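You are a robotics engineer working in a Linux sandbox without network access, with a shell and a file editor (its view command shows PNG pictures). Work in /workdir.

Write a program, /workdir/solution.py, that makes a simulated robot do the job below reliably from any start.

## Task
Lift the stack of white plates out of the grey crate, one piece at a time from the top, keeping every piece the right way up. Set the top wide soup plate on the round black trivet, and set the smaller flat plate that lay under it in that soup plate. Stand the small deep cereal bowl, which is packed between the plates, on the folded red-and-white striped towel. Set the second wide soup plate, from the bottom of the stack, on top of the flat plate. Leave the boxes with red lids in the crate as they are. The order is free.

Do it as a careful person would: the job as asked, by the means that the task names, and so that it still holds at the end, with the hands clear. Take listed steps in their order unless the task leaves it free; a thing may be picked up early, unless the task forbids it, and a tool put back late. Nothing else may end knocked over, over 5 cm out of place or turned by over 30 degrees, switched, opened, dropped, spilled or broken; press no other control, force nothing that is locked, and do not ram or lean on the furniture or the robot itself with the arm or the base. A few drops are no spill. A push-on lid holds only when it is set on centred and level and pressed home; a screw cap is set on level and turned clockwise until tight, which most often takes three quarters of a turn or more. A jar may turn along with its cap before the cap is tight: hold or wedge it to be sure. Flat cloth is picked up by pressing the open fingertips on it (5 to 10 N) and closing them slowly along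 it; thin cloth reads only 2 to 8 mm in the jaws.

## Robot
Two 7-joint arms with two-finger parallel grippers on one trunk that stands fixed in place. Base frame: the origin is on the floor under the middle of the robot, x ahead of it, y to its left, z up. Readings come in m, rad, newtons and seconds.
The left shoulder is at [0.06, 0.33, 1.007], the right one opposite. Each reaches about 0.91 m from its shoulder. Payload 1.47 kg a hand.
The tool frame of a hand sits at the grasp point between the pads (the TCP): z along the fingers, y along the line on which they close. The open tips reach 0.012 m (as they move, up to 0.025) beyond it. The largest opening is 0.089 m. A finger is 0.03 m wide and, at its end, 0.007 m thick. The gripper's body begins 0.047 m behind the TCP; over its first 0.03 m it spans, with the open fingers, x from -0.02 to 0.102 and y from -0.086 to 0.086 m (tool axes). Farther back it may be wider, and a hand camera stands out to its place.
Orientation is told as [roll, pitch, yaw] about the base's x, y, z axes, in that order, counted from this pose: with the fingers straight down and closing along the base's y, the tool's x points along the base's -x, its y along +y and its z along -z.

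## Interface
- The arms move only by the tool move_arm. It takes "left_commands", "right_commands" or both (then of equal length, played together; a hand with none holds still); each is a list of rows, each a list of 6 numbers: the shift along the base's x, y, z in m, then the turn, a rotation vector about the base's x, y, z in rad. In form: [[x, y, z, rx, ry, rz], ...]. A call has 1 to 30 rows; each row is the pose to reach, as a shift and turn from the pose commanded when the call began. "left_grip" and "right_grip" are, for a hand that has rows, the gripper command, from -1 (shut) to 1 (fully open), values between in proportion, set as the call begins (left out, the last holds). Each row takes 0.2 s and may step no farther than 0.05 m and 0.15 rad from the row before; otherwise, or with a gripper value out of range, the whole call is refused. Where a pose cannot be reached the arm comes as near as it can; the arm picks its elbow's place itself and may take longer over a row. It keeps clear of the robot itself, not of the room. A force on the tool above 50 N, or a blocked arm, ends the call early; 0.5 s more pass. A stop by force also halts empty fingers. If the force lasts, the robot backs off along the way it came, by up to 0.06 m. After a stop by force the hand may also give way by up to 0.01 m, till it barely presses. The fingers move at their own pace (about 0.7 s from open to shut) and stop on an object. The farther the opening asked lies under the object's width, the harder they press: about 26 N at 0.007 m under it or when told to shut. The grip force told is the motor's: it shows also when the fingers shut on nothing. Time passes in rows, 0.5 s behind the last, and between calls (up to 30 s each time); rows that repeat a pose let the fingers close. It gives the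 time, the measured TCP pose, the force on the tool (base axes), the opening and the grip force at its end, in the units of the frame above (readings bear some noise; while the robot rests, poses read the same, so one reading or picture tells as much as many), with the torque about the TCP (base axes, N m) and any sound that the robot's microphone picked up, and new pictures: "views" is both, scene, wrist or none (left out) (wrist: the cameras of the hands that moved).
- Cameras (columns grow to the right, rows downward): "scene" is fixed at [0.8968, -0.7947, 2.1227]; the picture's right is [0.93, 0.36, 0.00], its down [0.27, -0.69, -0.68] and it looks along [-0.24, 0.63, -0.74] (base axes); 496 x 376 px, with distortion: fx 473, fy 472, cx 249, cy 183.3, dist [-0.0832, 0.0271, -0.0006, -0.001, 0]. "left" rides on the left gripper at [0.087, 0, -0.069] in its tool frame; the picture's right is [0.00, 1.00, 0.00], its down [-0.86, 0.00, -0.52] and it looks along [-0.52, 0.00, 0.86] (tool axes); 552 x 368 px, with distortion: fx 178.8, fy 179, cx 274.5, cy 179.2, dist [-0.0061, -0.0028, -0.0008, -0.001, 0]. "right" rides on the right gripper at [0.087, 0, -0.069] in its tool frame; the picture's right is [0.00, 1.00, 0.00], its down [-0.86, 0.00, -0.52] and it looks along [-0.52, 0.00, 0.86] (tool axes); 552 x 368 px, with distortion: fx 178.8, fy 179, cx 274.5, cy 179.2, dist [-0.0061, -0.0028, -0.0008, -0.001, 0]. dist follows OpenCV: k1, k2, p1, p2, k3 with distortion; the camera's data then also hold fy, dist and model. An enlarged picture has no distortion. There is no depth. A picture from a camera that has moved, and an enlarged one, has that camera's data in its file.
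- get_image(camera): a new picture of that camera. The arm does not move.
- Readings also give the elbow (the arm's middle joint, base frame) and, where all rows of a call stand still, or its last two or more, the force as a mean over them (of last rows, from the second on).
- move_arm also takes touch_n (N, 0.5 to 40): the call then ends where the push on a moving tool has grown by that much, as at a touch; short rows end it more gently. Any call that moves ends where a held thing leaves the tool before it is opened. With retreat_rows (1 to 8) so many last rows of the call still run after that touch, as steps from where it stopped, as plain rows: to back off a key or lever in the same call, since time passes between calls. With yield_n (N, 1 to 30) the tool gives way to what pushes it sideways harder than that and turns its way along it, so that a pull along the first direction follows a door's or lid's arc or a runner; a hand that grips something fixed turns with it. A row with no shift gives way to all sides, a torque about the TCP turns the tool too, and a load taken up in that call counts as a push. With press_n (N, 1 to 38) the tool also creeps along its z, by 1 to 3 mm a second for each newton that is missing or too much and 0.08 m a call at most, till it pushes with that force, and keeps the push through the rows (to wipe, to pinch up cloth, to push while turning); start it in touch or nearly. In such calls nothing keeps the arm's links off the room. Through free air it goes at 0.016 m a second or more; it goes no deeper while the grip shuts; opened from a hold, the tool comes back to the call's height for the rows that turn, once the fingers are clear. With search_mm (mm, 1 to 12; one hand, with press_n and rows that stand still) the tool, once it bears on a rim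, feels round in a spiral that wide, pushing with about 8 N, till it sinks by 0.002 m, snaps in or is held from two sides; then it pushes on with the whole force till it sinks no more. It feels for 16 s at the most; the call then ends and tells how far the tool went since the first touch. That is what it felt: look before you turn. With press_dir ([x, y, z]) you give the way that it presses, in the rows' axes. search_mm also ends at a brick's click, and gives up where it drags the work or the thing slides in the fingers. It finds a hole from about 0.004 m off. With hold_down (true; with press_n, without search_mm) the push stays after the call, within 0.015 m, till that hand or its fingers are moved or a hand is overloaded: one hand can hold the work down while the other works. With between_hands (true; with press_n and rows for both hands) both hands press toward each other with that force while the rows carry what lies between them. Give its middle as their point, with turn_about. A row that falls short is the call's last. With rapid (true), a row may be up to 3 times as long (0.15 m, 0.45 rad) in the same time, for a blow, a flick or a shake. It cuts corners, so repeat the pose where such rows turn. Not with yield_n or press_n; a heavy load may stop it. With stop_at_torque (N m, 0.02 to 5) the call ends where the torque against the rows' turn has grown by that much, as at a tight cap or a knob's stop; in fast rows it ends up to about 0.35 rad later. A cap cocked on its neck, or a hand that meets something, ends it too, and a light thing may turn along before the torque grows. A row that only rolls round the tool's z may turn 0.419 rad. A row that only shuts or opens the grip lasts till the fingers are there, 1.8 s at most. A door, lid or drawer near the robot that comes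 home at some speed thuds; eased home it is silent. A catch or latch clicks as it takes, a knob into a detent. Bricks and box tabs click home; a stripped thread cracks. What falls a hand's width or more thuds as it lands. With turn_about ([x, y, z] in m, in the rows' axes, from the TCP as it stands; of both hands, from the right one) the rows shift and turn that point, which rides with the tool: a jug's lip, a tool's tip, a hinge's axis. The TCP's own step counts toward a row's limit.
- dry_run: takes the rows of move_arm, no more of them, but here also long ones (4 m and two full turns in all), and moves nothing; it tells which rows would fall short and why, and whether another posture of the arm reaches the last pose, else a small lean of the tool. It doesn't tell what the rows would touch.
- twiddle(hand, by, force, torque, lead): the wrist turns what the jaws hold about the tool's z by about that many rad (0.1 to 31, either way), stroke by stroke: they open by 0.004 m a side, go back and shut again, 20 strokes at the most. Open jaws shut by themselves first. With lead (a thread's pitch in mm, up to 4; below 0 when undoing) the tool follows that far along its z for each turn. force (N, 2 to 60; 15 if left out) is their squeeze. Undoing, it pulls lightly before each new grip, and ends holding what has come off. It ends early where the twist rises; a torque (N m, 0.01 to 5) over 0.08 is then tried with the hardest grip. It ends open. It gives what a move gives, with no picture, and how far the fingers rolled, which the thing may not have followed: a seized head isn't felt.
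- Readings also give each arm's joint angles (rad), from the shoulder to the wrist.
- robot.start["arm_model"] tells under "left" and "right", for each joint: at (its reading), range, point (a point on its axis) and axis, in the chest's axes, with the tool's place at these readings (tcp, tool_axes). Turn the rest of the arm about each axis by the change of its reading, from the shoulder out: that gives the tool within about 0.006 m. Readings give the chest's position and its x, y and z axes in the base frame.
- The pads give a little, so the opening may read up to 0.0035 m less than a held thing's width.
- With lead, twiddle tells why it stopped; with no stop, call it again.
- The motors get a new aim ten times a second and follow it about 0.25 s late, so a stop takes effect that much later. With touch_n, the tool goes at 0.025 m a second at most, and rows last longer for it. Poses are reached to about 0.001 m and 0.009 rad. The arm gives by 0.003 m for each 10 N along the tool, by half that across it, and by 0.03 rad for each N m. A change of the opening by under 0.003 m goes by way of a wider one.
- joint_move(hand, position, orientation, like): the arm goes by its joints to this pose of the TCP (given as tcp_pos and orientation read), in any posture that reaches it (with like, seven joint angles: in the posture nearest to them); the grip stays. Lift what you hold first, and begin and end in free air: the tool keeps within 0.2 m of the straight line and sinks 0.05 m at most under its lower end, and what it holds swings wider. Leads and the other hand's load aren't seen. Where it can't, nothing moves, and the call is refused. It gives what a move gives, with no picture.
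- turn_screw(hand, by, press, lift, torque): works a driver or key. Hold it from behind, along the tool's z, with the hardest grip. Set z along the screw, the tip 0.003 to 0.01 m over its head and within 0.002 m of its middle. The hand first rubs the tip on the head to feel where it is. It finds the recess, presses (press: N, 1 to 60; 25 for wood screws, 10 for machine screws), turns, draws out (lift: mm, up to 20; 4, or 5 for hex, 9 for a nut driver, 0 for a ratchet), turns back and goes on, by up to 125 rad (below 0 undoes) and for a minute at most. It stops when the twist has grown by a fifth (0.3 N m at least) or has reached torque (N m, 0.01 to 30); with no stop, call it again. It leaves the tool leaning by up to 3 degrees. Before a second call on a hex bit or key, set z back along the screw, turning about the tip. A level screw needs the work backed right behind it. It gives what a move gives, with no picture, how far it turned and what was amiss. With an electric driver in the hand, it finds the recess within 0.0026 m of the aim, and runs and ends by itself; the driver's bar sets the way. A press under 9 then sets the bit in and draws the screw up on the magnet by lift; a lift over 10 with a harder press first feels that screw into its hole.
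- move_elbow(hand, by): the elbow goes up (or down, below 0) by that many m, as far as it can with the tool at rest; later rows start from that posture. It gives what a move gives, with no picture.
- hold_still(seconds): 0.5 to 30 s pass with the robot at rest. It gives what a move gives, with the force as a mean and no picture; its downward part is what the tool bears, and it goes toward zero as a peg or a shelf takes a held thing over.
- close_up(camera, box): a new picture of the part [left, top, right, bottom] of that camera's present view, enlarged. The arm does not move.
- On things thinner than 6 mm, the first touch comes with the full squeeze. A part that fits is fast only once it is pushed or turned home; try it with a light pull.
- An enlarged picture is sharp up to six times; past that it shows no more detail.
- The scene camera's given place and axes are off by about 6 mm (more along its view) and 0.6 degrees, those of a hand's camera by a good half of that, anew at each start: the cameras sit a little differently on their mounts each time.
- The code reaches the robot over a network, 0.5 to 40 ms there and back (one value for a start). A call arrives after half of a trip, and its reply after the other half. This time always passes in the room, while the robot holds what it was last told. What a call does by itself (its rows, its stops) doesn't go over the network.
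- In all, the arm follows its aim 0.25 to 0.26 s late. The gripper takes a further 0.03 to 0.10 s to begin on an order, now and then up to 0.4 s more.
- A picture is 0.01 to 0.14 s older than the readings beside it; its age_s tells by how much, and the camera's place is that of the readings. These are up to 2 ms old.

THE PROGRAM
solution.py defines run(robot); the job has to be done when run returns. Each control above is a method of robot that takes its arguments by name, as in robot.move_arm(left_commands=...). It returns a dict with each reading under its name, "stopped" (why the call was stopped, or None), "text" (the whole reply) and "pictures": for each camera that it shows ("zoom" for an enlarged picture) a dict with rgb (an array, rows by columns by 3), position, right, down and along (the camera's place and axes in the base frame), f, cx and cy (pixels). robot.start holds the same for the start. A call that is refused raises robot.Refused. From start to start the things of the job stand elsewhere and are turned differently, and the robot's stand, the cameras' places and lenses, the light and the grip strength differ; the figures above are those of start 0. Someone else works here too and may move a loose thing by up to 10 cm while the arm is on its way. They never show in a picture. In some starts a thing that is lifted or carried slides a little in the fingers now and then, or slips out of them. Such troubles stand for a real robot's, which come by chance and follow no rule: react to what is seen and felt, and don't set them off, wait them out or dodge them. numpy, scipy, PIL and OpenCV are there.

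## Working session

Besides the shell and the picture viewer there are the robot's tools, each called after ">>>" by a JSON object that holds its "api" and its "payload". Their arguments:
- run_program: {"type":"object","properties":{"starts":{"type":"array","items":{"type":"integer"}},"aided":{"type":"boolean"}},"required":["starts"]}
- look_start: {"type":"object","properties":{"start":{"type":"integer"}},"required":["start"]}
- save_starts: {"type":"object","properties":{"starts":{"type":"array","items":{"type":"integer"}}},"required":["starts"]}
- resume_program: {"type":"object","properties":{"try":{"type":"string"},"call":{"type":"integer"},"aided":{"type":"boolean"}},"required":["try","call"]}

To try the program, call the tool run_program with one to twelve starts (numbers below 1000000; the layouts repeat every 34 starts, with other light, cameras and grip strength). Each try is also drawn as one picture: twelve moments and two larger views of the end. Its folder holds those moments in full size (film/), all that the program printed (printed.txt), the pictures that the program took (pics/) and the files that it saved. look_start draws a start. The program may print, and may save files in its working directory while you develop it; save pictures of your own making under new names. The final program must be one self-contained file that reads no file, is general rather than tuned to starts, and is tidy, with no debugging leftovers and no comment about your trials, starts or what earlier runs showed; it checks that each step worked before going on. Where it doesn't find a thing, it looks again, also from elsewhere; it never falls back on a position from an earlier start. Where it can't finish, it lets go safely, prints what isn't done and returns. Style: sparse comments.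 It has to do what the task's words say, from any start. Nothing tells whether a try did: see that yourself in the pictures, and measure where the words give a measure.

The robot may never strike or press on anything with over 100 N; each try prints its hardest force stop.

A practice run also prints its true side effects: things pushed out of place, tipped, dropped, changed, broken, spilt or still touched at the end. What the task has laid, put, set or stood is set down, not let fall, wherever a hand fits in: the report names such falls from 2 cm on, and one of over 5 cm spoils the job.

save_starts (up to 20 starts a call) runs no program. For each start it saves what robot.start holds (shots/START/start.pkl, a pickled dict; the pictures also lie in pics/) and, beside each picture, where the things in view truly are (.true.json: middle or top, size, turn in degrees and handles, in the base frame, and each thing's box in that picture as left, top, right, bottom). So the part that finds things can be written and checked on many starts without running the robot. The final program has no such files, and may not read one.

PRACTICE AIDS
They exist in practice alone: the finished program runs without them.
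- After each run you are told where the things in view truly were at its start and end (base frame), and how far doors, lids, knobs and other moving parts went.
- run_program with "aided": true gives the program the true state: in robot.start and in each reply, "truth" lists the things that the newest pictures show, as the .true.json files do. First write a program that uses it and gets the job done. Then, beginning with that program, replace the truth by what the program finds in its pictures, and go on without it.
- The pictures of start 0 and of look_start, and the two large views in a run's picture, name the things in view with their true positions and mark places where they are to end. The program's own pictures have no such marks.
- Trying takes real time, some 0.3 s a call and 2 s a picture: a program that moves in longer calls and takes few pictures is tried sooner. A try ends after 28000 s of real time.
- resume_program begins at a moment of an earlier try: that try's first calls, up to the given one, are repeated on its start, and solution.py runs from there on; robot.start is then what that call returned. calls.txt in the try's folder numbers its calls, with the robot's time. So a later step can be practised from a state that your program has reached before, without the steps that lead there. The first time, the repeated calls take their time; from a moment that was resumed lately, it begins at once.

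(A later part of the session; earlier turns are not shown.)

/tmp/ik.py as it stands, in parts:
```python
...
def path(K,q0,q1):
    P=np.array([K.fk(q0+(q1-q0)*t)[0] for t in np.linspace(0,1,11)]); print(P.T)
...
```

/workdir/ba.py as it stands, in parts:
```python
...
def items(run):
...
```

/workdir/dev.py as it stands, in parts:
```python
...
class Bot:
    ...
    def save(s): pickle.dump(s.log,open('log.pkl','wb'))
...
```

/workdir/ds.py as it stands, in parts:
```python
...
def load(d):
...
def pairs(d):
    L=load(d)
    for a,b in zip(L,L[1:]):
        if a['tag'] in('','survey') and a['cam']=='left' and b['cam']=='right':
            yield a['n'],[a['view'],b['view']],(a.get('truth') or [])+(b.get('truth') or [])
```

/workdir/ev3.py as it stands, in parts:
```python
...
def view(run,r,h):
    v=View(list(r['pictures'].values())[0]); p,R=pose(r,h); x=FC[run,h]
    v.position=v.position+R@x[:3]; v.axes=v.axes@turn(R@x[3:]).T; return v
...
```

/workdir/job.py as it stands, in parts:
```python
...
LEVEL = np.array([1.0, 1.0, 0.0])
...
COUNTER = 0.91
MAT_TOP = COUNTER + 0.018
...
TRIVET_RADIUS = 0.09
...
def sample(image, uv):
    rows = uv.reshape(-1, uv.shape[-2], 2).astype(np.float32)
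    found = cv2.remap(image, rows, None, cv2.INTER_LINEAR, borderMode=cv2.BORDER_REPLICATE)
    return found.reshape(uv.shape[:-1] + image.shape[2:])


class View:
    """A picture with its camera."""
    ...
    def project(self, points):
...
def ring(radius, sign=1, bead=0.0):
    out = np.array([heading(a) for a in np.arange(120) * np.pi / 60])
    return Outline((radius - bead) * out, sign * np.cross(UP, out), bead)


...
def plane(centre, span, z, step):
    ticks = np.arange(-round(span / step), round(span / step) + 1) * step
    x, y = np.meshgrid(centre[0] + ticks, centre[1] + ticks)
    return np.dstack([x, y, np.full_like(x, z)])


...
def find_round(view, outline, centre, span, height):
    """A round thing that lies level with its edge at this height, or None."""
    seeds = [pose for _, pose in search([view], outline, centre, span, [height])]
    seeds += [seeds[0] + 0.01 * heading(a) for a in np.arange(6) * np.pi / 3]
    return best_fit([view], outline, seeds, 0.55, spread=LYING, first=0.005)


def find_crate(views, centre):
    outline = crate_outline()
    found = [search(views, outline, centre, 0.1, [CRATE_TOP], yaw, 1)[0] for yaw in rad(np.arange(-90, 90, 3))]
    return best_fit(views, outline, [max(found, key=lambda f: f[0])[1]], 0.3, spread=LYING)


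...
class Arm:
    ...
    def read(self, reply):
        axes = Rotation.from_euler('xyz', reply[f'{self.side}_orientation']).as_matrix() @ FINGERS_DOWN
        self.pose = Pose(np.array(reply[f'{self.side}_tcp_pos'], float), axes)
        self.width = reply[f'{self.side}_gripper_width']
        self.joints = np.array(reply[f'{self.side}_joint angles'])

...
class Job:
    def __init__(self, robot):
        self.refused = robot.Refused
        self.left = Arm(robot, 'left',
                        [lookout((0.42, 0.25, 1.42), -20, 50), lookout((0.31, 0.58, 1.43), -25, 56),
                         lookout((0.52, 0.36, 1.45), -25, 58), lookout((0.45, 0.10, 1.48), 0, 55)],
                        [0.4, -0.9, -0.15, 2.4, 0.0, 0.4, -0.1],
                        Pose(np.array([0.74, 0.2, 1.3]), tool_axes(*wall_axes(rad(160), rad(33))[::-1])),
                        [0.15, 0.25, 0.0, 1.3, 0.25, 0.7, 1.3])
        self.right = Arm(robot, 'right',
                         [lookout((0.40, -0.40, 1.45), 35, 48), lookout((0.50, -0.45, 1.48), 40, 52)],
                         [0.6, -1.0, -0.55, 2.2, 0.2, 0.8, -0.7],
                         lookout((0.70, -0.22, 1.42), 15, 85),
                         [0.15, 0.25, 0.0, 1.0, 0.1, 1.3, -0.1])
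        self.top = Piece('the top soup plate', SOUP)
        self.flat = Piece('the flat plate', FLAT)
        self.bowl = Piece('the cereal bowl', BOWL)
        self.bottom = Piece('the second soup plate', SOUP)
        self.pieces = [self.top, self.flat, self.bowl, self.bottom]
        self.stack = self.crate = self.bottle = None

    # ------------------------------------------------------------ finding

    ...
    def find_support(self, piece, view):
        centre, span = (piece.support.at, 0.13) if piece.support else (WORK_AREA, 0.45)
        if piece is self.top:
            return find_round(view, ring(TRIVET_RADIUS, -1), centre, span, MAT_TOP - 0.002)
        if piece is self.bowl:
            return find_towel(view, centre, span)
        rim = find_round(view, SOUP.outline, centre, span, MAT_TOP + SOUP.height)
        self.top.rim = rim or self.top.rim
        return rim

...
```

```bash
cd /workdir; python3 summ.py 029; grep -n "level\|let_in" -A2 runs/029_start101/trace.txt | cut -c1-210 | head -70
```

```text
029_start101 top  1/t0 flat 16/t6 last  3/t5 bowl 15/t0 | 37-37-37-41 40-40-40-40 32-38v10-28v9-41 41-41-36-36 | pop snap 
105:88 131 l let_in [0.7828, 0.2526, 0.9967] F [-1.6, 1.2, -1.2] T0.02 w 0.0124 q [-0.1  0.5  1.1  0.5] 
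106:89 132 l let_in [0.787, 0.2508, 1.0018] F [-1.5, 2.8, -1.8] T0.04 w 0.0266 q [-0.1  0.5  1.1  0.5] 
107:90 133 l let_in [0.786, 0.2492, 0.9961] F [-0.7, 1.1, -1.7] T0.05 w 0.0266 q [0.1 0.6 0.6 0.7] 
108:91 135 l let_in [0.7784, 0.2551, 0.993] F [-1.2, 0.4, -0.5] T0.06 w 0.0266 q [0.1 0.6 0.4 0.9] 
109:92 137 l let_in [0.7613, 0.2693, 1.0081] F [-0.1, 0.8, -0.2] T0.04 w 0.0267 q [0.1 0.5 0.5 0.9] 
110:93 138 l let_in [0.7496, 0.2775, 1.0345] F [0.1, 0.8, 0.2] T0.01 w 0.0267 q [0.1 0.5 0.4 0.9] 
111-       side pla [0.836, 0.22, 0.949] t3 | striped  [0.847, 0.208, 0.952] t8 | trivet [0.849, 0.204, 0.919] t8
112-   ~ best_fit None r0.099
--
204:174 252 l let_in [0.7598, 0.2674, 1.0012] F [-1.3, 0.9, -2.7] T0.06 w 0.0123 q [-0.1  0.4  0.9  0.5] 
205:175 254 l let_in [0.7517, 0.2742, 1.0067] F [0.0, -0.1, -0.4] T0.03 w 0.0155 q [-0.1  0.4  0.8  0.6] 
206:176 257 l let_in [0.7382, 0.2848, 1.0207] F [0.0, 0.5, -0.7] T0.03 w 0.0155 q [-0.1  0.3  0.7  0.7] 
207:177 258 l let_in [0.7227, 0.2955, 1.0434] F [-0.4, -0.6, 0.2] T0.03 w 0.0155 q [-0.1  0.3  0.7  0.7] 
208-178 259 r joint_move [0.4327, -0.3763, 1.3467] F [0.8, 0.2, -1.0] T0.03 w 0.0888 q [ 0.2 -0.9  0.6  0.9] 
209-179 261 l rise<withdraw [0.7222, 0.2955, 1.2592] F [0.0, -0.3, 1.0] T0.02 w 0.0155 q [-0.1  0.4  0.5  1.3] 
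```

```bash
cd /workdir; sed -n '88,135p;195,222p' runs/029_start101/trace.txt | cut -c1-200; ls runs/029_start101/pics | grep png | tr '\n' ' '
```

```text
76 116 l lift [0.6877, -0.0928, 1.2559] F [0.4, 0.1, -2.9] T0.27 w 0.0051 q [0.4 0.5 0.4 0.9] 
       side pla [0.735, -0.159, 1.232] t15
   ~ best_fit [0.7343, -0.1607, 1.2418] t16 [0.892 0.503] r0.099
   ~ measure bite 0.0397 droop 0.004
79 120 l carry [0.7864, 0.2524, 1.2579] F [0.1, -0.6, -2.8] T0.29 w 0.0051 q [-0.   0.5  0.6  1. ] 
       side pla [0.852, 0.206, 1.233] t16
   ~ best_fit [0.8512, 0.2035, 1.2431] t16 [0.866 0.47 ] r0.099
   ~ measure bite 0.0397 droop 0.004
   ~ best_fit [0.8486, 0.2023, 0.973] t0 [0.767] r0.127
82 123 l carry [0.781, 0.2544, 1.1081] F [0.9, -0.4, -4.0] T0.24 w 0.0044 q [-0.1  0.4  0.9  0.6] 
       side pla [0.847, 0.207, 1.083] t15
   ~ best_fit [0.8466, 0.2054, 1.0933] t16 [0.934 0.43 ] r0.099
   ~ measure bite 0.0397 droop 0.005
   ~ best_fit [0.8487, 0.202, 0.9721] t0 [0.667] r0.127
85 126 l carry [0.7813, 0.2528, 1.0212] F [-0.2, -1.5, -3.3] T0.27 w 0.0044 q [-0.1  0.4  1.1  0.5] 
86 127 l set_down [0.7814, 0.253, 1.0149] F [0.3, 0.7, -3.2] T0.25 w 0.0044 q [-0.1  0.5  1.1  0.5] 
87 130 l set_down [0.7816, 0.2539, 0.9937] F [-0.5, 0.5, -2.8] T0.12 w 0.0044 q [-0.1  0.5  1.1  0.5] {'stopped in row 10 (left hand)': 'the force on the tool changed by as much as was asked; the comm
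88 131 l let_in [0.7828, 0.2526, 0.9967] F [-1.6, 1.2, -1.2] T0.02 w 0.0124 q [-0.1  0.5  1.1  0.5] 
89 132 l let_in [0.787, 0.2508, 1.0018] F [-1.5, 2.8, -1.8] T0.04 w 0.0266 q [-0.1  0.5  1.1  0.5] 
90 133 l let_in [0.786, 0.2492, 0.9961] F [-0.7, 1.1, -1.7] T0.05 w 0.0266 q [0.1 0.6 0.6 0.7] 
91 135 l let_in [0.7784, 0.2551, 0.993] F [-1.2, 0.4, -0.5] T0.06 w 0.0266 q [0.1 0.6 0.4 0.9] 
92 137 l let_in [0.7613, 0.2693, 1.0081] F [-0.1, 0.8, -0.2] T0.04 w 0.0267 q [0.1 0.5 0.5 0.9] 
93 138 l let_in [0.7496, 0.2775, 1.0345] F [0.1, 0.8, 0.2] T0.01 w 0.0267 q [0.1 0.5 0.4 0.9] 
       side pla [0.836, 0.22, 0.949] t3 | striped  [0.847, 0.208, 0.952] t8 | trivet [0.849, 0.204, 0.919] t8
   ~ best_fit None r0.099
95 140 l rise<withdraw [0.6601, 0.2844, 1.2594] F [-0.1, -0.5, 0.0] T0.02 w 0.0267 q [0.1 0.3 0.4 1.5] 
96 143 l withdraw [0.7411, 0.1991, 1.3011] F [0.1, 0.5, 0.1] T0.02 w 0.0267 q [0.3 0.2 0.3 0.6] 
97 145 l joint_move [0.4542, 0.2377, 1.3152] F [0.0, 1.0, 0.5] T0.04 w 0.0267 q [ 0.4 -0.9 -0.   0.4] 
   ~ best_fit [0.8456, 0.2204, 0.9545] t4 [0.933] r0.099
   ~ best_fit [0.748, -0.1785, 1.1652] t2 [0.785 0.783] r0.073
   ~ find_towel [0.6143, 0.114, 0.928] t0
   ~ plan_hold az 160 skew 25
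103 153 l joint_move [0.3342, 0.5682, 1.3215] F [0.2, 0.2, -1.0] T0.04 w 0.0882 q [-0.6 -0.5  0.9  1.6] 
104 155 r joint_move [0.6714, -0.2277, 1.3134] F [-0.5, -0.4, 0.2] T0.05 w 0.089 q [0.2 0.2 0.1 1.3] 
105 157 r grasp<pick [0.6451, -0.1559, 1.2727] F [-0.4, 0.1, -0.1] T0.05 w 0.0338 q [0.1 0.3 0.2 1.4] 
   ~ best_fit [0.7501, -0.1776, 1.1603] t1 [0.956] r0.073
107 159 r grasp<pick [0.6702, -0.1545, 1.1983] F [-0.4, 0.3, 0.7] T0.06 w 0.0338 q [0.1 0.3 0.2 1.2] 
   ~ best_fit [0.7506, -0.1774, 1.1626] t5 [0.707] r0.073
109 160 r grasp<pick [0.6742, -0.1528, 1.1856] F [-0.1, 0.5, -0.2] T0.01 w 0.0338 q [0.1 0.3 0.1 1.2] 
110 162 r grasp<pick [0.6825, -0.1591, 1.1521] F [1.0, 0.1, -0.7] T0.04 w 0.0338 q [0.1 0.3 0.1 1.1] 
111 164 r grasp<pick [0.6824, -0.1591, 1.1518] F [0.6, 0.0, 0.6] T0.03 w 0.0196 q [0.1 0.3 0.1 1.1] 
112 165 r grip<grasp [0.6829, -0.1592, 1.1525] F [-0.4, -1.4, 0.5] T0.18 w 0.0136 q [0.1 0.3 0.1 1.1] 
   ~ grasp bite 0.0320
113 166 r lift [0.6822, -0.159, 1.1867] F [0.1, 0.1, -4.0] T0.23 w 0.0136 q [0.1 0.3 0.1 1.2] 
       cereal b [0.75, -0.179, 1.162] t2
   ~ best_fit [0.7516, -0.1773, 1.1952] t2 [0.288 0.836] r0.073
   ~ measure bite 0.0320 droop 0.001
116 169 r lift [0.6776, -0.1585, 1.2325] F [-0.1, -1.2, -4.0] T0.22 w 0.0136 q [0.1 0.4 0.2 1.4] 
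   ~ best_fit [0.8502, 0.1987, 0.9752] t0 [0.566] r0.127
168 245 l carry [0.7575, 0.2698, 1.1158] F [0.7, -0.3, -5.9] T0.60 w 0.0045 q [-0.1  0.3  0.7  0.7] 
       striped  [0.848, 0.2, 1.086] t7
   ~ best_fit [0.8502, 0.1986, 1.1071] t7 [0.941 0.371] r0.127
   ~ measure bite 0.0358 droop 0.002
   ~ best_fit None r0.127
171 248 l carry [0.7578, 0.2706, 1.032] F [-1.4, 1.0, -4.9] T0.59 w 0.0045 q [-0.1  0.4  0.9  0.6] 
172 248 l set_down [0.7574, 0.2692, 1.0245] F [-0.2, 0.4, -4.7] T0.59 w 0.0045 q [-0.1  0.4  0.9  0.6] 
173 251 l set_down [0.7581, 0.2691, 0.9988] F [0.8, -0.5, -3.1] T0.32 w 0.0045 q [-0.1  0.4  1.   0.5] {'stopped in row 12 (left hand)': 'the force on the tool changed by as much as was asked; the com
174 252 l let_in [0.7598, 0.2674, 1.0012] F [-1.3, 0.9, -2.7] T0.06 w 0.0123 q [-0.1  0.4  0.9  0.5] 
175 254 l let_in [0.7517, 0.2742, 1.0067] F [0.0, -0.1, -0.4] T0.03 w 0.0155 q [-0.1  0.4  0.8  0.6] 
176 257 l let_in [0.7382, 0.2848, 1.0207] F [0.0, 0.5, -0.7] T0.03 w 0.0155 q [-0.1  0.3  0.7  0.7] 
177 258 l let_in [0.7227, 0.2955, 1.0434] F [-0.4, -0.6, 0.2] T0.03 w 0.0155 q [-0.1  0.3  0.7  0.7] 
178 259 r joint_move [0.4327, -0.3763, 1.3467] F [0.8, 0.2, -1.0] T0.03 w 0.0888 q [ 0.2 -0.9  0.6  0.9] 
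179 261 l rise<withdraw [0.7222, 0.2955, 1.2592] F [0.0, -0.3, 1.0] T0.02 w 0.0155 q [-0.1  0.4  0.5  1.3] 
180 262 l withdraw [0.7395, 0.2008, 1.3003] F [-0.5, 0.4, 0.2] T0.07 w 0.0155 q [0.2 0.2 0.3 0.6] 
181 265 l joint_move [0.4544, 0.2371, 1.3149] F [-0.2, 1.6, -0.6] T0.03 w 0.0155 q [ 0.4 -0.9 -0.   0.4] 
       side pla [0.838, 0.214, 0.951] t6 | striped  [0.849, 0.199, 0.971] t5
   ~ best_fit None r0.099
   ~ best_fit None r0.099
   ~ best_fit [0.8543, 0.1976, 0.9928] t3 [0.807] r0.127
   ~ best_fit [0.6142, 0.1299, 0.9986] t2 [0.943] r0.073
000_left.png 000_right.png 000_scene.png 005_zoom.png 011_zoom.png 015_left.png 016_right.png 017_left.png 019_right.png 023_left.png 025_left.png 033_left.png 034_right.png 036_left.png 037_right.png 040_left.png 041_right.png 043_left.png 044_right.png 059_left.png 060_right.png 061_left.png 062_right.png 066_left.png 068_left.png 083_left.png 085_left.png 092_left.png 093_right.png 095_left.png 096_right.png 099_left.png 100_right.png 102_left.png 103_right.png 115_left.png 121_left.png 122_right.png 123_left.png 124_right.png 129_right.png 131_right.png 138_left.png 139_right.png 141_left.png 142_right.png 145_left.png 146_zoom.png 147_right.png 149_left.png 150_zoom.png 151_right.png 170_left.png 171_right.png 172_left.png 173_right.png 177_left.png 178_right.png 181_left.png 183_left.png 190_left.png 191_right.png 193_left.png 194_right.png 196_left.png 197_right.png 200_left.png 201_right.png 215_left.png 216_right.png 217_left.png 218_right.png 
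```

```bash
cd /workdir; python3 - <<'E'
import pickle,numpy as np
L=pickle.load(open('runs/029_start101/log.pkl','rb'))
for r in L:
    if 78<r['n']:
        t=[(x['name'][:6],x['centre'],x.get('tilt')) for x in r.get('truth') or [] if x['name'] in('trivet','side plate','striped soup bowl') and x['centre'][2]<1.0]
        if t: print(r['n'],r['tag'],r['cam'],t)
from PIL import Image
ims=[Image.open('runs/029_start101/pics/%s.png'%n) for n in('115_left','121_left','141_left','170_left')]
ims=[i.resize((552,368)) for i in ims]
m=Image.new('RGB',(1104,736))
for k,i in enumerate(ims): m.paste(i,(552*(k%2),368*(k//2)))
m.save('view/m.png')
E
```

```text
80 carry left [('stripe', [0.849, 0.202, 0.952], 0), ('trivet', [0.849, 0.203, 0.919], 0)]
81 carry right [('stripe', [0.849, 0.202, 0.952], 0), ('trivet', [0.849, 0.203, 0.919], 0)]
83 carry left [('stripe', [0.849, 0.202, 0.952], 0), ('trivet', [0.849, 0.203, 0.919], 0)]
84 carry right [('stripe', [0.849, 0.202, 0.952], 0), ('trivet', [0.849, 0.203, 0.919], 0)]
94 level left [('stripe', [0.847, 0.208, 0.952], 8), ('trivet', [0.849, 0.204, 0.919], 8), ('side p', [0.836, 0.22, 0.949], 3)]
99  left [('stripe', [0.847, 0.208, 0.952], 8), ('trivet', [0.849, 0.204, 0.919], 8), ('side p', [0.836, 0.22, 0.949], 3)]
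100  right [('stripe', [0.847, 0.208, 0.952], 8), ('trivet', [0.849, 0.204, 0.919], 8), ('side p', [0.836, 0.22, 0.949], 3)]
101  left [('stripe', [0.847, 0.208, 0.952], 8), ('trivet', [0.849, 0.204, 0.919], 8), ('side p', [0.836, 0.22, 0.949], 3)]
102  right [('stripe', [0.847, 0.208, 0.952], 8), ('trivet', [0.849, 0.204, 0.919], 8), ('side p', [0.836, 0.22, 0.949], 3)]
106 aim<grasp right [('stripe', [0.847, 0.208, 0.952], 8), ('trivet', [0.849, 0.204, 0.919], 8), ('side p', [0.836, 0.22, 0.949], 3)]
108 aim<grasp right [('stripe', [0.847, 0.208, 0.952], 8), ('trivet', [0.849, 0.204, 0.919], 8), ('side p', [0.836, 0.22, 0.949], 3)]
114 lift left [('stripe', [0.847, 0.208, 0.952], 8), ('trivet', [0.849, 0.204, 0.919], 8), ('side p', [0.836, 0.22, 0.949], 3)]
115 lift right [('stripe', [0.847, 0.208, 0.952], 8), ('trivet', [0.849, 0.204, 0.919], 8), ('side p', [0.836, 0.22, 0.949], 3)]
117 lift left [('stripe', [0.847, 0.208, 0.952], 8), ('trivet', [0.849, 0.204, 0.919], 8), ('side p', [0.836, 0.22, 0.949], 3)]
118 lift right [('stripe', [0.847, 0.208, 0.952], 8), ('trivet', [0.849, 0.204, 0.919], 8), ('side p', [0.836, 0.22, 0.949], 3)]
120 see_close<carry left [('stripe', [0.847, 0.208, 0.952], 8), ('trivet', [0.849, 0.204, 0.919], 8), ('side p', [0.836, 0.22, 0.949], 3)]
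121 see_close<carry left [('stripe', [0.847, 0.208, 0.952], 8), ('trivet', [0.849, 0.204, 0.919], 8), ('side p', [0.836, 0.22, 0.949], 3)]
122 carry right [('stripe', [0.847, 0.208, 0.952], 8), ('trivet', [0.849, 0.204, 0.919], 8), ('side p', [0.836, 0.22, 0.949], 3)]
124 see_close<carry left [('stripe', [0.847, 0.208, 0.952], 8), ('trivet', [0.849, 0.204, 0.919], 8), ('side p', [0.836, 0.22, 0.949], 3)]
125 see_close<carry left [('stripe', [0.847, 0.208, 0.952], 8), ('trivet', [0.849, 0.204, 0.919], 8), ('side p', [0.836, 0.22, 0.949], 3)]
126 carry right [('stripe', [0.847, 0.208, 0.952], 8), ('trivet', [0.849, 0.204, 0.919], 8), ('side p', [0.836, 0.22, 0.949], 3)]
142  left [('stripe', [0.847, 0.208, 0.952], 8), ('trivet', [0.849, 0.204, 0.919], 8), ('side p', [0.836, 0.22, 0.949], 3)]
143  right [('stripe', [0.847, 0.208, 0.952], 8), ('trivet', [0.849, 0.204, 0.919], 8), ('side p', [0.836, 0.22, 0.949], 3)]
144  left [('stripe', [0.847, 0.208, 0.952], 8), ('trivet', [0.849, 0.204, 0.919], 8), ('side p', [0.836, 0.22, 0.949], 3)]
145  right [('stripe', [0.847, 0.208, 0.952], 8), ('trivet', [0.849, 0.204, 0.919], 8), ('side p', [0.836, 0.22, 0.949], 3)]
148  left [('stripe', [0.847, 0.208, 0.952], 8), ('trivet', [0.849, 0.204, 0.919], 8), ('side p', [0.836, 0.22, 0.949], 3)]
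149  right [('stripe', [0.847, 0.208, 0.952], 8), ('trivet', [0.849, 0.204, 0.919], 8), ('side p', [0.836, 0.22, 0.949], 3)]
152 aim<grasp left [('stripe', [0.847, 0.208, 0.952], 8), ('trivet', [0.849, 0.204, 0.919], 8), ('side p', [0.836, 0.22, 0.949], 3)]
154 aim<grasp left [('stripe', [0.847, 0.208, 0.952], 8), ('trivet', [0.849, 0.204, 0.919], 8), ('side p', [0.836, 0.22, 0.949], 3)]
160 lift left [('stripe', [0.847, 0.208, 0.952], 8), ('trivet', [0.849, 0.204, 0.919], 8), ('side p', [0.836, 0.22, 0.949], 3)]
161 lift right [('stripe', [0.847, 0.208, 0.952], 8), ('trivet', [0.849, 0.204, 0.919], 8), ('side p', [0.836, 0.22, 0.949], 3)]
163 lift left [('stripe', [0.847, 0.208, 0.952], 8), ('trivet', [0.849, 0.204, 0.919], 8), ('side p', [0.836, 0.22, 0.949], 3)]
164 lift right [('stripe', [0.847, 0.208, 0.952], 8), ('trivet', [0.849, 0.204, 0.919], 8), ('side p', [0.836, 0.22, 0.949], 3)]
166 carry left [('stripe', [0.847, 0.208, 0.952], 8), ('trivet', [0.849, 0.204, 0.919], 8), ('side p', [0.836, 0.22, 0.949], 3)]
167 carry right [('stripe', [0.847, 0.208, 0.952], 8), ('trivet', [0.849, 0.204, 0.919], 8), ('side p', [0.836, 0.22, 0.949], 3)]
169 carry left [('stripe', [0.847, 0.208, 0.952], 8), ('trivet', [0.849, 0.204, 0.919], 8), ('side p', [0.836, 0.22, 0.949], 3)]
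170 carry right [('stripe', [0.847, 0.208, 0.952], 8), ('trivet', [0.849, 0.204, 0.919], 8), ('side p', [0.836, 0.22, 0.949], 3)]
183  left [('stripe', [0.849, 0.202, 0.952], 0), ('trivet', [0.849, 0.203, 0.919], 0), ('side p', [0.838, 0.214, 0.951], 6), ('stripe', [0.849, 0.199, 0.971], 5)]
184  right [('stripe', [0.849, 0.202, 0.952], 0), ('trivet', [0.849, 0.203, 0.919], 0), ('side p', [0.838, 0.214, 0.951], 6), ('stripe', [0.849, 0.199, 0.971], 5)]
185  left [('stripe', [0.849, 0.202, 0.952], 0), ('trivet', [0.849, 0.203, 0.919], 0), ('side p', [0.838, 0.214, 0.951], 6), ('stripe', [0.849, 0.199, 0.971], 5)]
186  right [('stripe', [0.849, 0.202, 0.952], 0), ('trivet', [0.849, 0.203, 0.919], 0), ('side p', [0.838, 0.214, 0.951], 6), ('stripe', [0.849, 0.199, 0.971], 5)]
```

View /workdir/view/m.png

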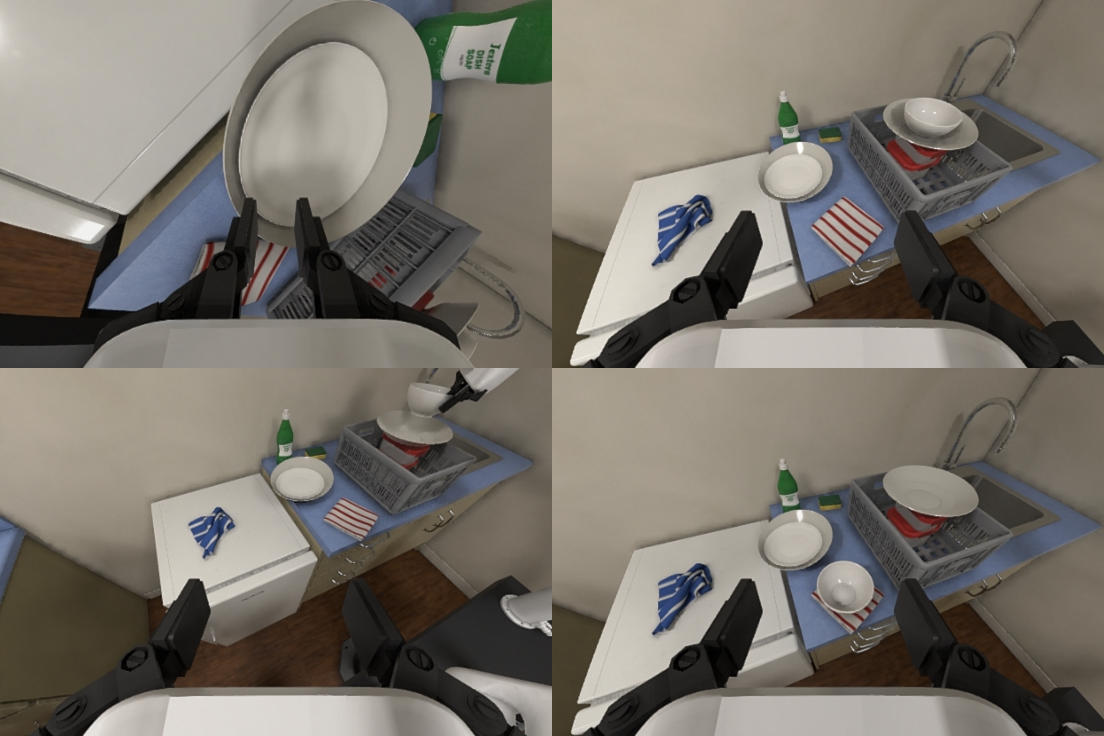

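```bash
cd /workdir; python3 - <<'E'
import pickle,glob,numpy as np
rows={}
for d in sorted(glob.glob('runs/*/log.pkl')):
    try: L=pickle.load(open(d,'rb'))
    except Exception as e: continue
    T=[x for r in L for x in r.get('truth') or [] if x['name']=='trivet']
    if not T: continue
    s=int(d.split('start')[1].split('/')[0])%34
    rows.setdefault(s,[T[0],[]])[1].append(max(x.get('tilt') or 0 for x in T))
for s,(t,m) in sorted(rows.items()): print(s,t['centre'],t.get('turn'),m)
print(t)
r=pickle.load(open('shots/0/start.pkl','rb')); print(r.keys())
E
cat shots/0/pics/*scene.true.json | python3 -c "import json,sys; [print(x['name'],x.get('centre'),x.get('size'),x.get('turn')) for x in json.load(sys.stdin)]" 2>&1 | head -40
```

```text
0 [0.862, 0.148, 0.919] None [0, 0, 0, 0]
1 [0.836, 0.253, 0.919] None [0, 0, 0, 0, 0, 0, 0, 0, 0]
2 [0.89, 0.152, 0.919] None [0, 0, 0, 0]
3 [0.885, 0.237, 0.919] None [0, 0, 0]
4 [0.869, 0.176, 0.919] None [0, 0, 0]
5 [0.838, 0.225, 0.919] None [0, 0, 0]
6 [0.893, 0.163, 0.919] None [0, 0, 0, 0]
7 [0.893, 0.206, 0.919] None [0, 0, 0, 0]
8 [0.799, 0.158, 0.919] None [0, 0, 0]
9 [0.915, 0.233, 0.919] None [0, 0, 0, 0]
10 [0.825, 0.174, 0.919] None [0, 0, 0]
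11 [0.851, 0.179, 0.919] None [0]
12 [0.931, 0.287, 0.919] None [0, 0, 0, 0, 0, 0]
13 [0.823, 0.282, 0.919] None [0, 0, 0]
14 [0.898, 0.23, 0.919] None [0, 0, 0]
15 [0.824, 0.249, 0.919] None [0]
16 [0.858, 0.19, 0.919] None [0]
17 [0.86, 0.202, 0.919] None [0]
18 [0.863, 0.149, 0.919] None [0]
19 [0.831, 0.223, 0.919] None [0]
20 [0.874, 0.133, 0.919] None [0]
21 [0.893, 0.218, 0.919] None [0]
22 [0.809, 0.228, 0.919] None [0, 0]
23 [0.833, 0.227, 0.919] None [0, 0, 0]
24 [0.849, 0.216, 0.919] None [0, 0]
25 [0.88, 0.182, 0.919] None [0]
26 [0.815, 0.246, 0.919] None [0, 0, 0]
27 [0.901, 0.234, 0.919] None [0]
28 [0.857, 0.246, 0.919] None [0]
29 [0.801, 0.221, 0.919] None [0]
30 [0.874, 0.092, 0.919] None [0]
31 [0.814, 0.188, 0.919] None [0, 0, 0]
32 [0.903, 0.153, 0.919] None [0]
33 [0.849, 0.203, 0.919] None [0, 8]
{'name': 'trivet', 'centre': [0.849, 0.203, 0.919], 'size': [0.18, 0.18, 0.018], 'yaw': 178.0, 'tilt': 0, 'foot_top_z': [0.91, 0.928]}
dict_keys(['stopped', 'text', 'clock', 'left_tcp_pos', 'left_orientation', 'left_wrist_force', 'left_torque', 'left_gripper_width', 'left_finger_force', 'left_joint angles', 'left_elbow', 'right_tcp_pos', 'right_orientation', 'right_wrist_force', 'right_torque', 'right_gripper_width', 'right_finger_force', 'right_joint angles', 'right_elbow', 'chest position', 'chest axes', 'pictures', 'arm_model'])
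Traceback (most recent call last):
  File "<string>", line 1, in <module>
    import json,sys; [print(x['name'],x.get('centre'),x.get('size'),x.get('turn')) for x in json.load(sys.stdin)]
                            ~^^^^^^^^
TypeError: string indices must be integers, not 'str'
```

```bash
cd /workdir; cat > /tmp/edge.py <<'E'
import sys; sys.path.insert(0,'/workdir')
import pickle,glob,numpy as np,cv2
from job import *
from PIL import Image
tiles=[];seen=set()
for d in sorted(glob.glob('runs/0[12]*/log.pkl'),reverse=True):
    s=int(d.split('start')[1].split('/')[0])%34
    if s in seen: continue
    L=pickle.load(open(d,'rb'))
    r=next((r for r in L if r['tag'] in('survey','') and r['cam']=='left' and r.get('truth')),None)
    if not r: continue
    t=[x for x in r['truth'] if x['name']=='trivet']
    if not t: continue
    seen.add(s); v=View(r['pictures']['left']); c=np.array(t[0]['centre'])
    g=plane(c,0.18,0.91,0.002); im=sample(v.rgb,v.project(g))
    b=(im[...,2]>1.25*im[...,0])&(im[...,2]>60)
    pts=g[b]-c
    # counter edge on the +y side
    e=[pts[(abs(pts[:,0]-x)<0.01),1].max() if (abs(pts[:,0]-x)<0.01).any() else np.nan for x in(-0.16,-0.12,0.14,0.16)]
    print(s,np.round(e,3),t[0]['yaw'])
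    tile=np.ascontiguousarray(np.transpose(im,(1,0,2))[::-1,::-1].astype(np.uint8)); cv2.putText(tile,str(s),(4,16),0,0.6,(255,255,0),2); tiles.append((s,tile))
tiles=[t for _,t in sorted(tiles,key=lambda x:x[0])]
while len(tiles)%7: tiles.append(tiles[0]*0)
Image.fromarray(np.vstack([np.hstack(tiles[i:i+7]) for i in range(0,len(tiles),7)])).save('view/m.png')
E
python3 /tmp/edge.py | sort -n | awk '{printf "%s | ", $0} NR%3==0{print ""}'
```

```text
0 [0.172 0.17  0.172 0.172] 14.0 | 1 [0.124 0.124 0.124 0.122] -86.0 | 2 [0.096 0.104 0.09  0.074] 40.0 | 
3 [0.072 0.072 0.068 0.066] -175.0 | 4 [0.134 0.13  0.092 0.076] 15.0 | 5 [0.096 0.096 0.096 0.096] 5.0 | 
6 [0.154 0.154 0.15  0.15 ] 165.0 | 7 [0.112 0.11  0.11  0.11 ] -156.0 | 8 [0.168 0.168 0.168 0.168] -171.0 | 
9 [0.09  0.09  0.088 0.086] -170.0 | 10 [0.094 0.094 0.094 0.092] -5.0 | 11 [0.09  0.09  0.092 0.092] 114.0 | 
12 [0.086 0.082 0.08  0.078] -103.0 | 13 [nan nan nan nan] -88.0 | 14 [0.146 0.146 0.142 0.142] 164.0 | 
15 [0.122 0.116 0.116 0.114] -96.0 | 16 [-0.082  0.086  0.088  0.086] 18.0 | 17 [0.17  0.172 0.17  0.17 ] 83.0 | 
18 [0.172 0.17  0.17  0.17 ] -73.0 | 19 [0.154 0.154 0.152 0.152] -160.0 | 20 [0.138 0.138 0.142 0.14 ] -87.0 | 
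21 [-0.048  0.094  0.088  0.086] -9.0 | 22 [0.094 0.094 0.092 0.092] 91.0 | 23 [0.136 0.14  0.138 0.138] 87.0 | 
24 [0.106 0.106 0.104 0.104] -127.0 | 25 [0.132 0.132 0.13  0.13 ] -81.0 | 26 [0.08  0.08  0.08  0.078] -175.0 | 
27 [0.134 0.132 0.132 0.13 ] -96.0 | 28 [0.084 0.124 0.124 0.124] -52.0 | 29 [0.128 0.132 0.132 0.134] 62.0 | 
30 [0.18  0.18  0.18  0.178] 10.0 | 31 [0.078 0.078 0.08  0.08 ] -75.0 | 32 [0.114 0.112 0.118 0.114] 66.0 | 
33 [0.064 0.062 0.066 0.066] 178.0 | 
```

View /workdir/view/m.png

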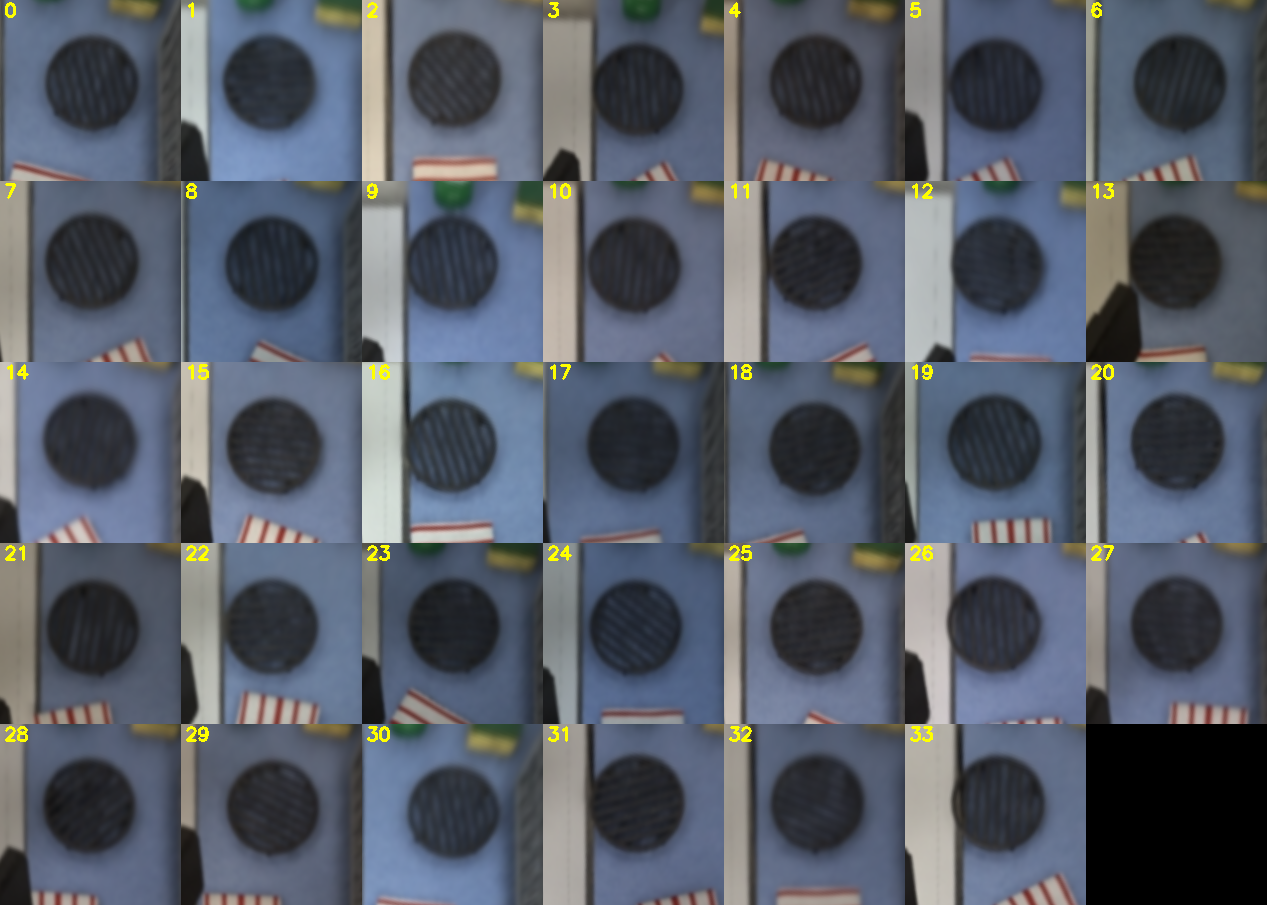

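```bash
cd /workdir; cat > /tmp/edge2.py <<'E'
import sys; sys.path.insert(0,'/workdir')
import pickle,glob,numpy as np,cv2
from job import *
import ds
def counter_end(view, centre):
    ys = np.arange(0.04, 0.13, 0.002)
    strips = centre * LEVEL + [[(x, y, COUNTER) for y in ys] for x in (-0.13, -0.11, -0.09, 0.11, 0.13)]
    change = np.median(abs(np.gradient(sample(view.light, view.project(strips)), axis=1)), 0)
    return ys[np.argmax(change > 0.03)] if change.max() > 0.03 else np.inf, change.max()
out={}
for d in sorted(glob.glob('runs/01[6-9]*')+glob.glob('runs/02[1589]*')):
    s=int(d.split('start')[1])%34
    try: n,views,tr=next(ds.pairs(d))
    except Exception as e: continue
    t=[x for x in tr if x['name']=='trivet']
    if not t: continue
    e,m=counter_end(views[0],np.array(t[0]['centre']))
    out.setdefault(s,[]).append('%.3f(%.2f)'%(e,m))
for s in sorted(out): print(s,*out[s])
E
python3 /tmp/edge2.py
```

```text
0 inf(0.01) inf(0.00)
1 0.114(0.06)
2 0.114(0.10) 0.114(0.09)
3 0.078(0.17) 0.078(0.14)
4 inf(0.00) inf(0.00)
5 0.090(0.14)
6 inf(0.00) inf(0.00) inf(0.00)
7 0.108(0.14) 0.108(0.15) 0.108(0.15)
8 inf(0.01) inf(0.01)
9 0.086(0.14) 0.084(0.14) 0.084(0.14)
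10 0.092(0.17) 0.092(0.17)
11 0.086(0.17)
12 0.078(0.11) 0.078(0.11)
13 0.084(0.15) 0.070(0.16)
14 inf(0.00) inf(0.00) inf(0.00)
15 0.118(0.11)
16 0.076(0.17)
17 inf(0.00)
18 inf(0.00)
19 inf(0.00)
20 inf(0.01)
21 0.096(0.16)
22 0.086(0.15) 0.086(0.15)
23 inf(0.01) inf(0.01) inf(0.01)
24 0.098(0.16) 0.098(0.15)
25 inf(0.00)
26 0.072(0.16) 0.072(0.16) 0.072(0.17)
27 inf(0.01)
28 0.118(0.13)
29 inf(0.00)
30 inf(0.00)
31 0.076(0.18) 0.076(0.18) 0.076(0.18)
32 0.112(0.09)
33 0.062(0.14) 0.062(0.17)
```

```bash
cd /workdir; python3 - <<'E'
s=open('job.py').read()
def rep(a,b):
    global s
    assert s.count(a)==1,(s.count(a),a)
    s=s.replace(a,b)
rep("""def find_crate(views, centre):
""","""def counter_end(view, centre):
    \"\"\"How far to the left of centre the counter ends, if that is near.\"\"\"
    ys = np.arange(0.04, 0.13, 0.002)
    strips = centre * LEVEL + [[(x, y, COUNTER) for y in ys] for x in (-0.13, -0.11, -0.09, 0.11, 0.13)]
    edge = np.median(abs(np.gradient(sample(view.light, view.project(strips)), axis=1)), 0) > 0.03
    return ys[edge.argmax()] if edge.any() else np.inf


def find_crate(views, centre):
""")
rep("""            return find_round(view, ring(TRIVET_RADIUS, -1), centre, span, MAT_TOP - 0.002)
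""","""            trivet = find_round(view, ring(TRIVET_RADIUS, -1), centre, span, MAT_TOP - 0.002)
            if trivet and not piece.support:
                # A trivet with a foot over the counter's end tips unless it is loaded inboard.
                self.inboard = np.clip(0.078 - counter_end(view, trivet.at), 0.0, 0.014)
            return trivet and trivet + (0.0, -self.inboard, 0.0)
""")
rep("""        self.stack = self.crate = self.bottle = None
""","""        self.stack = self.crate = self.bottle = None
        self.inboard = 0.0
""")
open('job.py','w').write(s)
E
python3 -c "import job"
```

```text
(no output)
```

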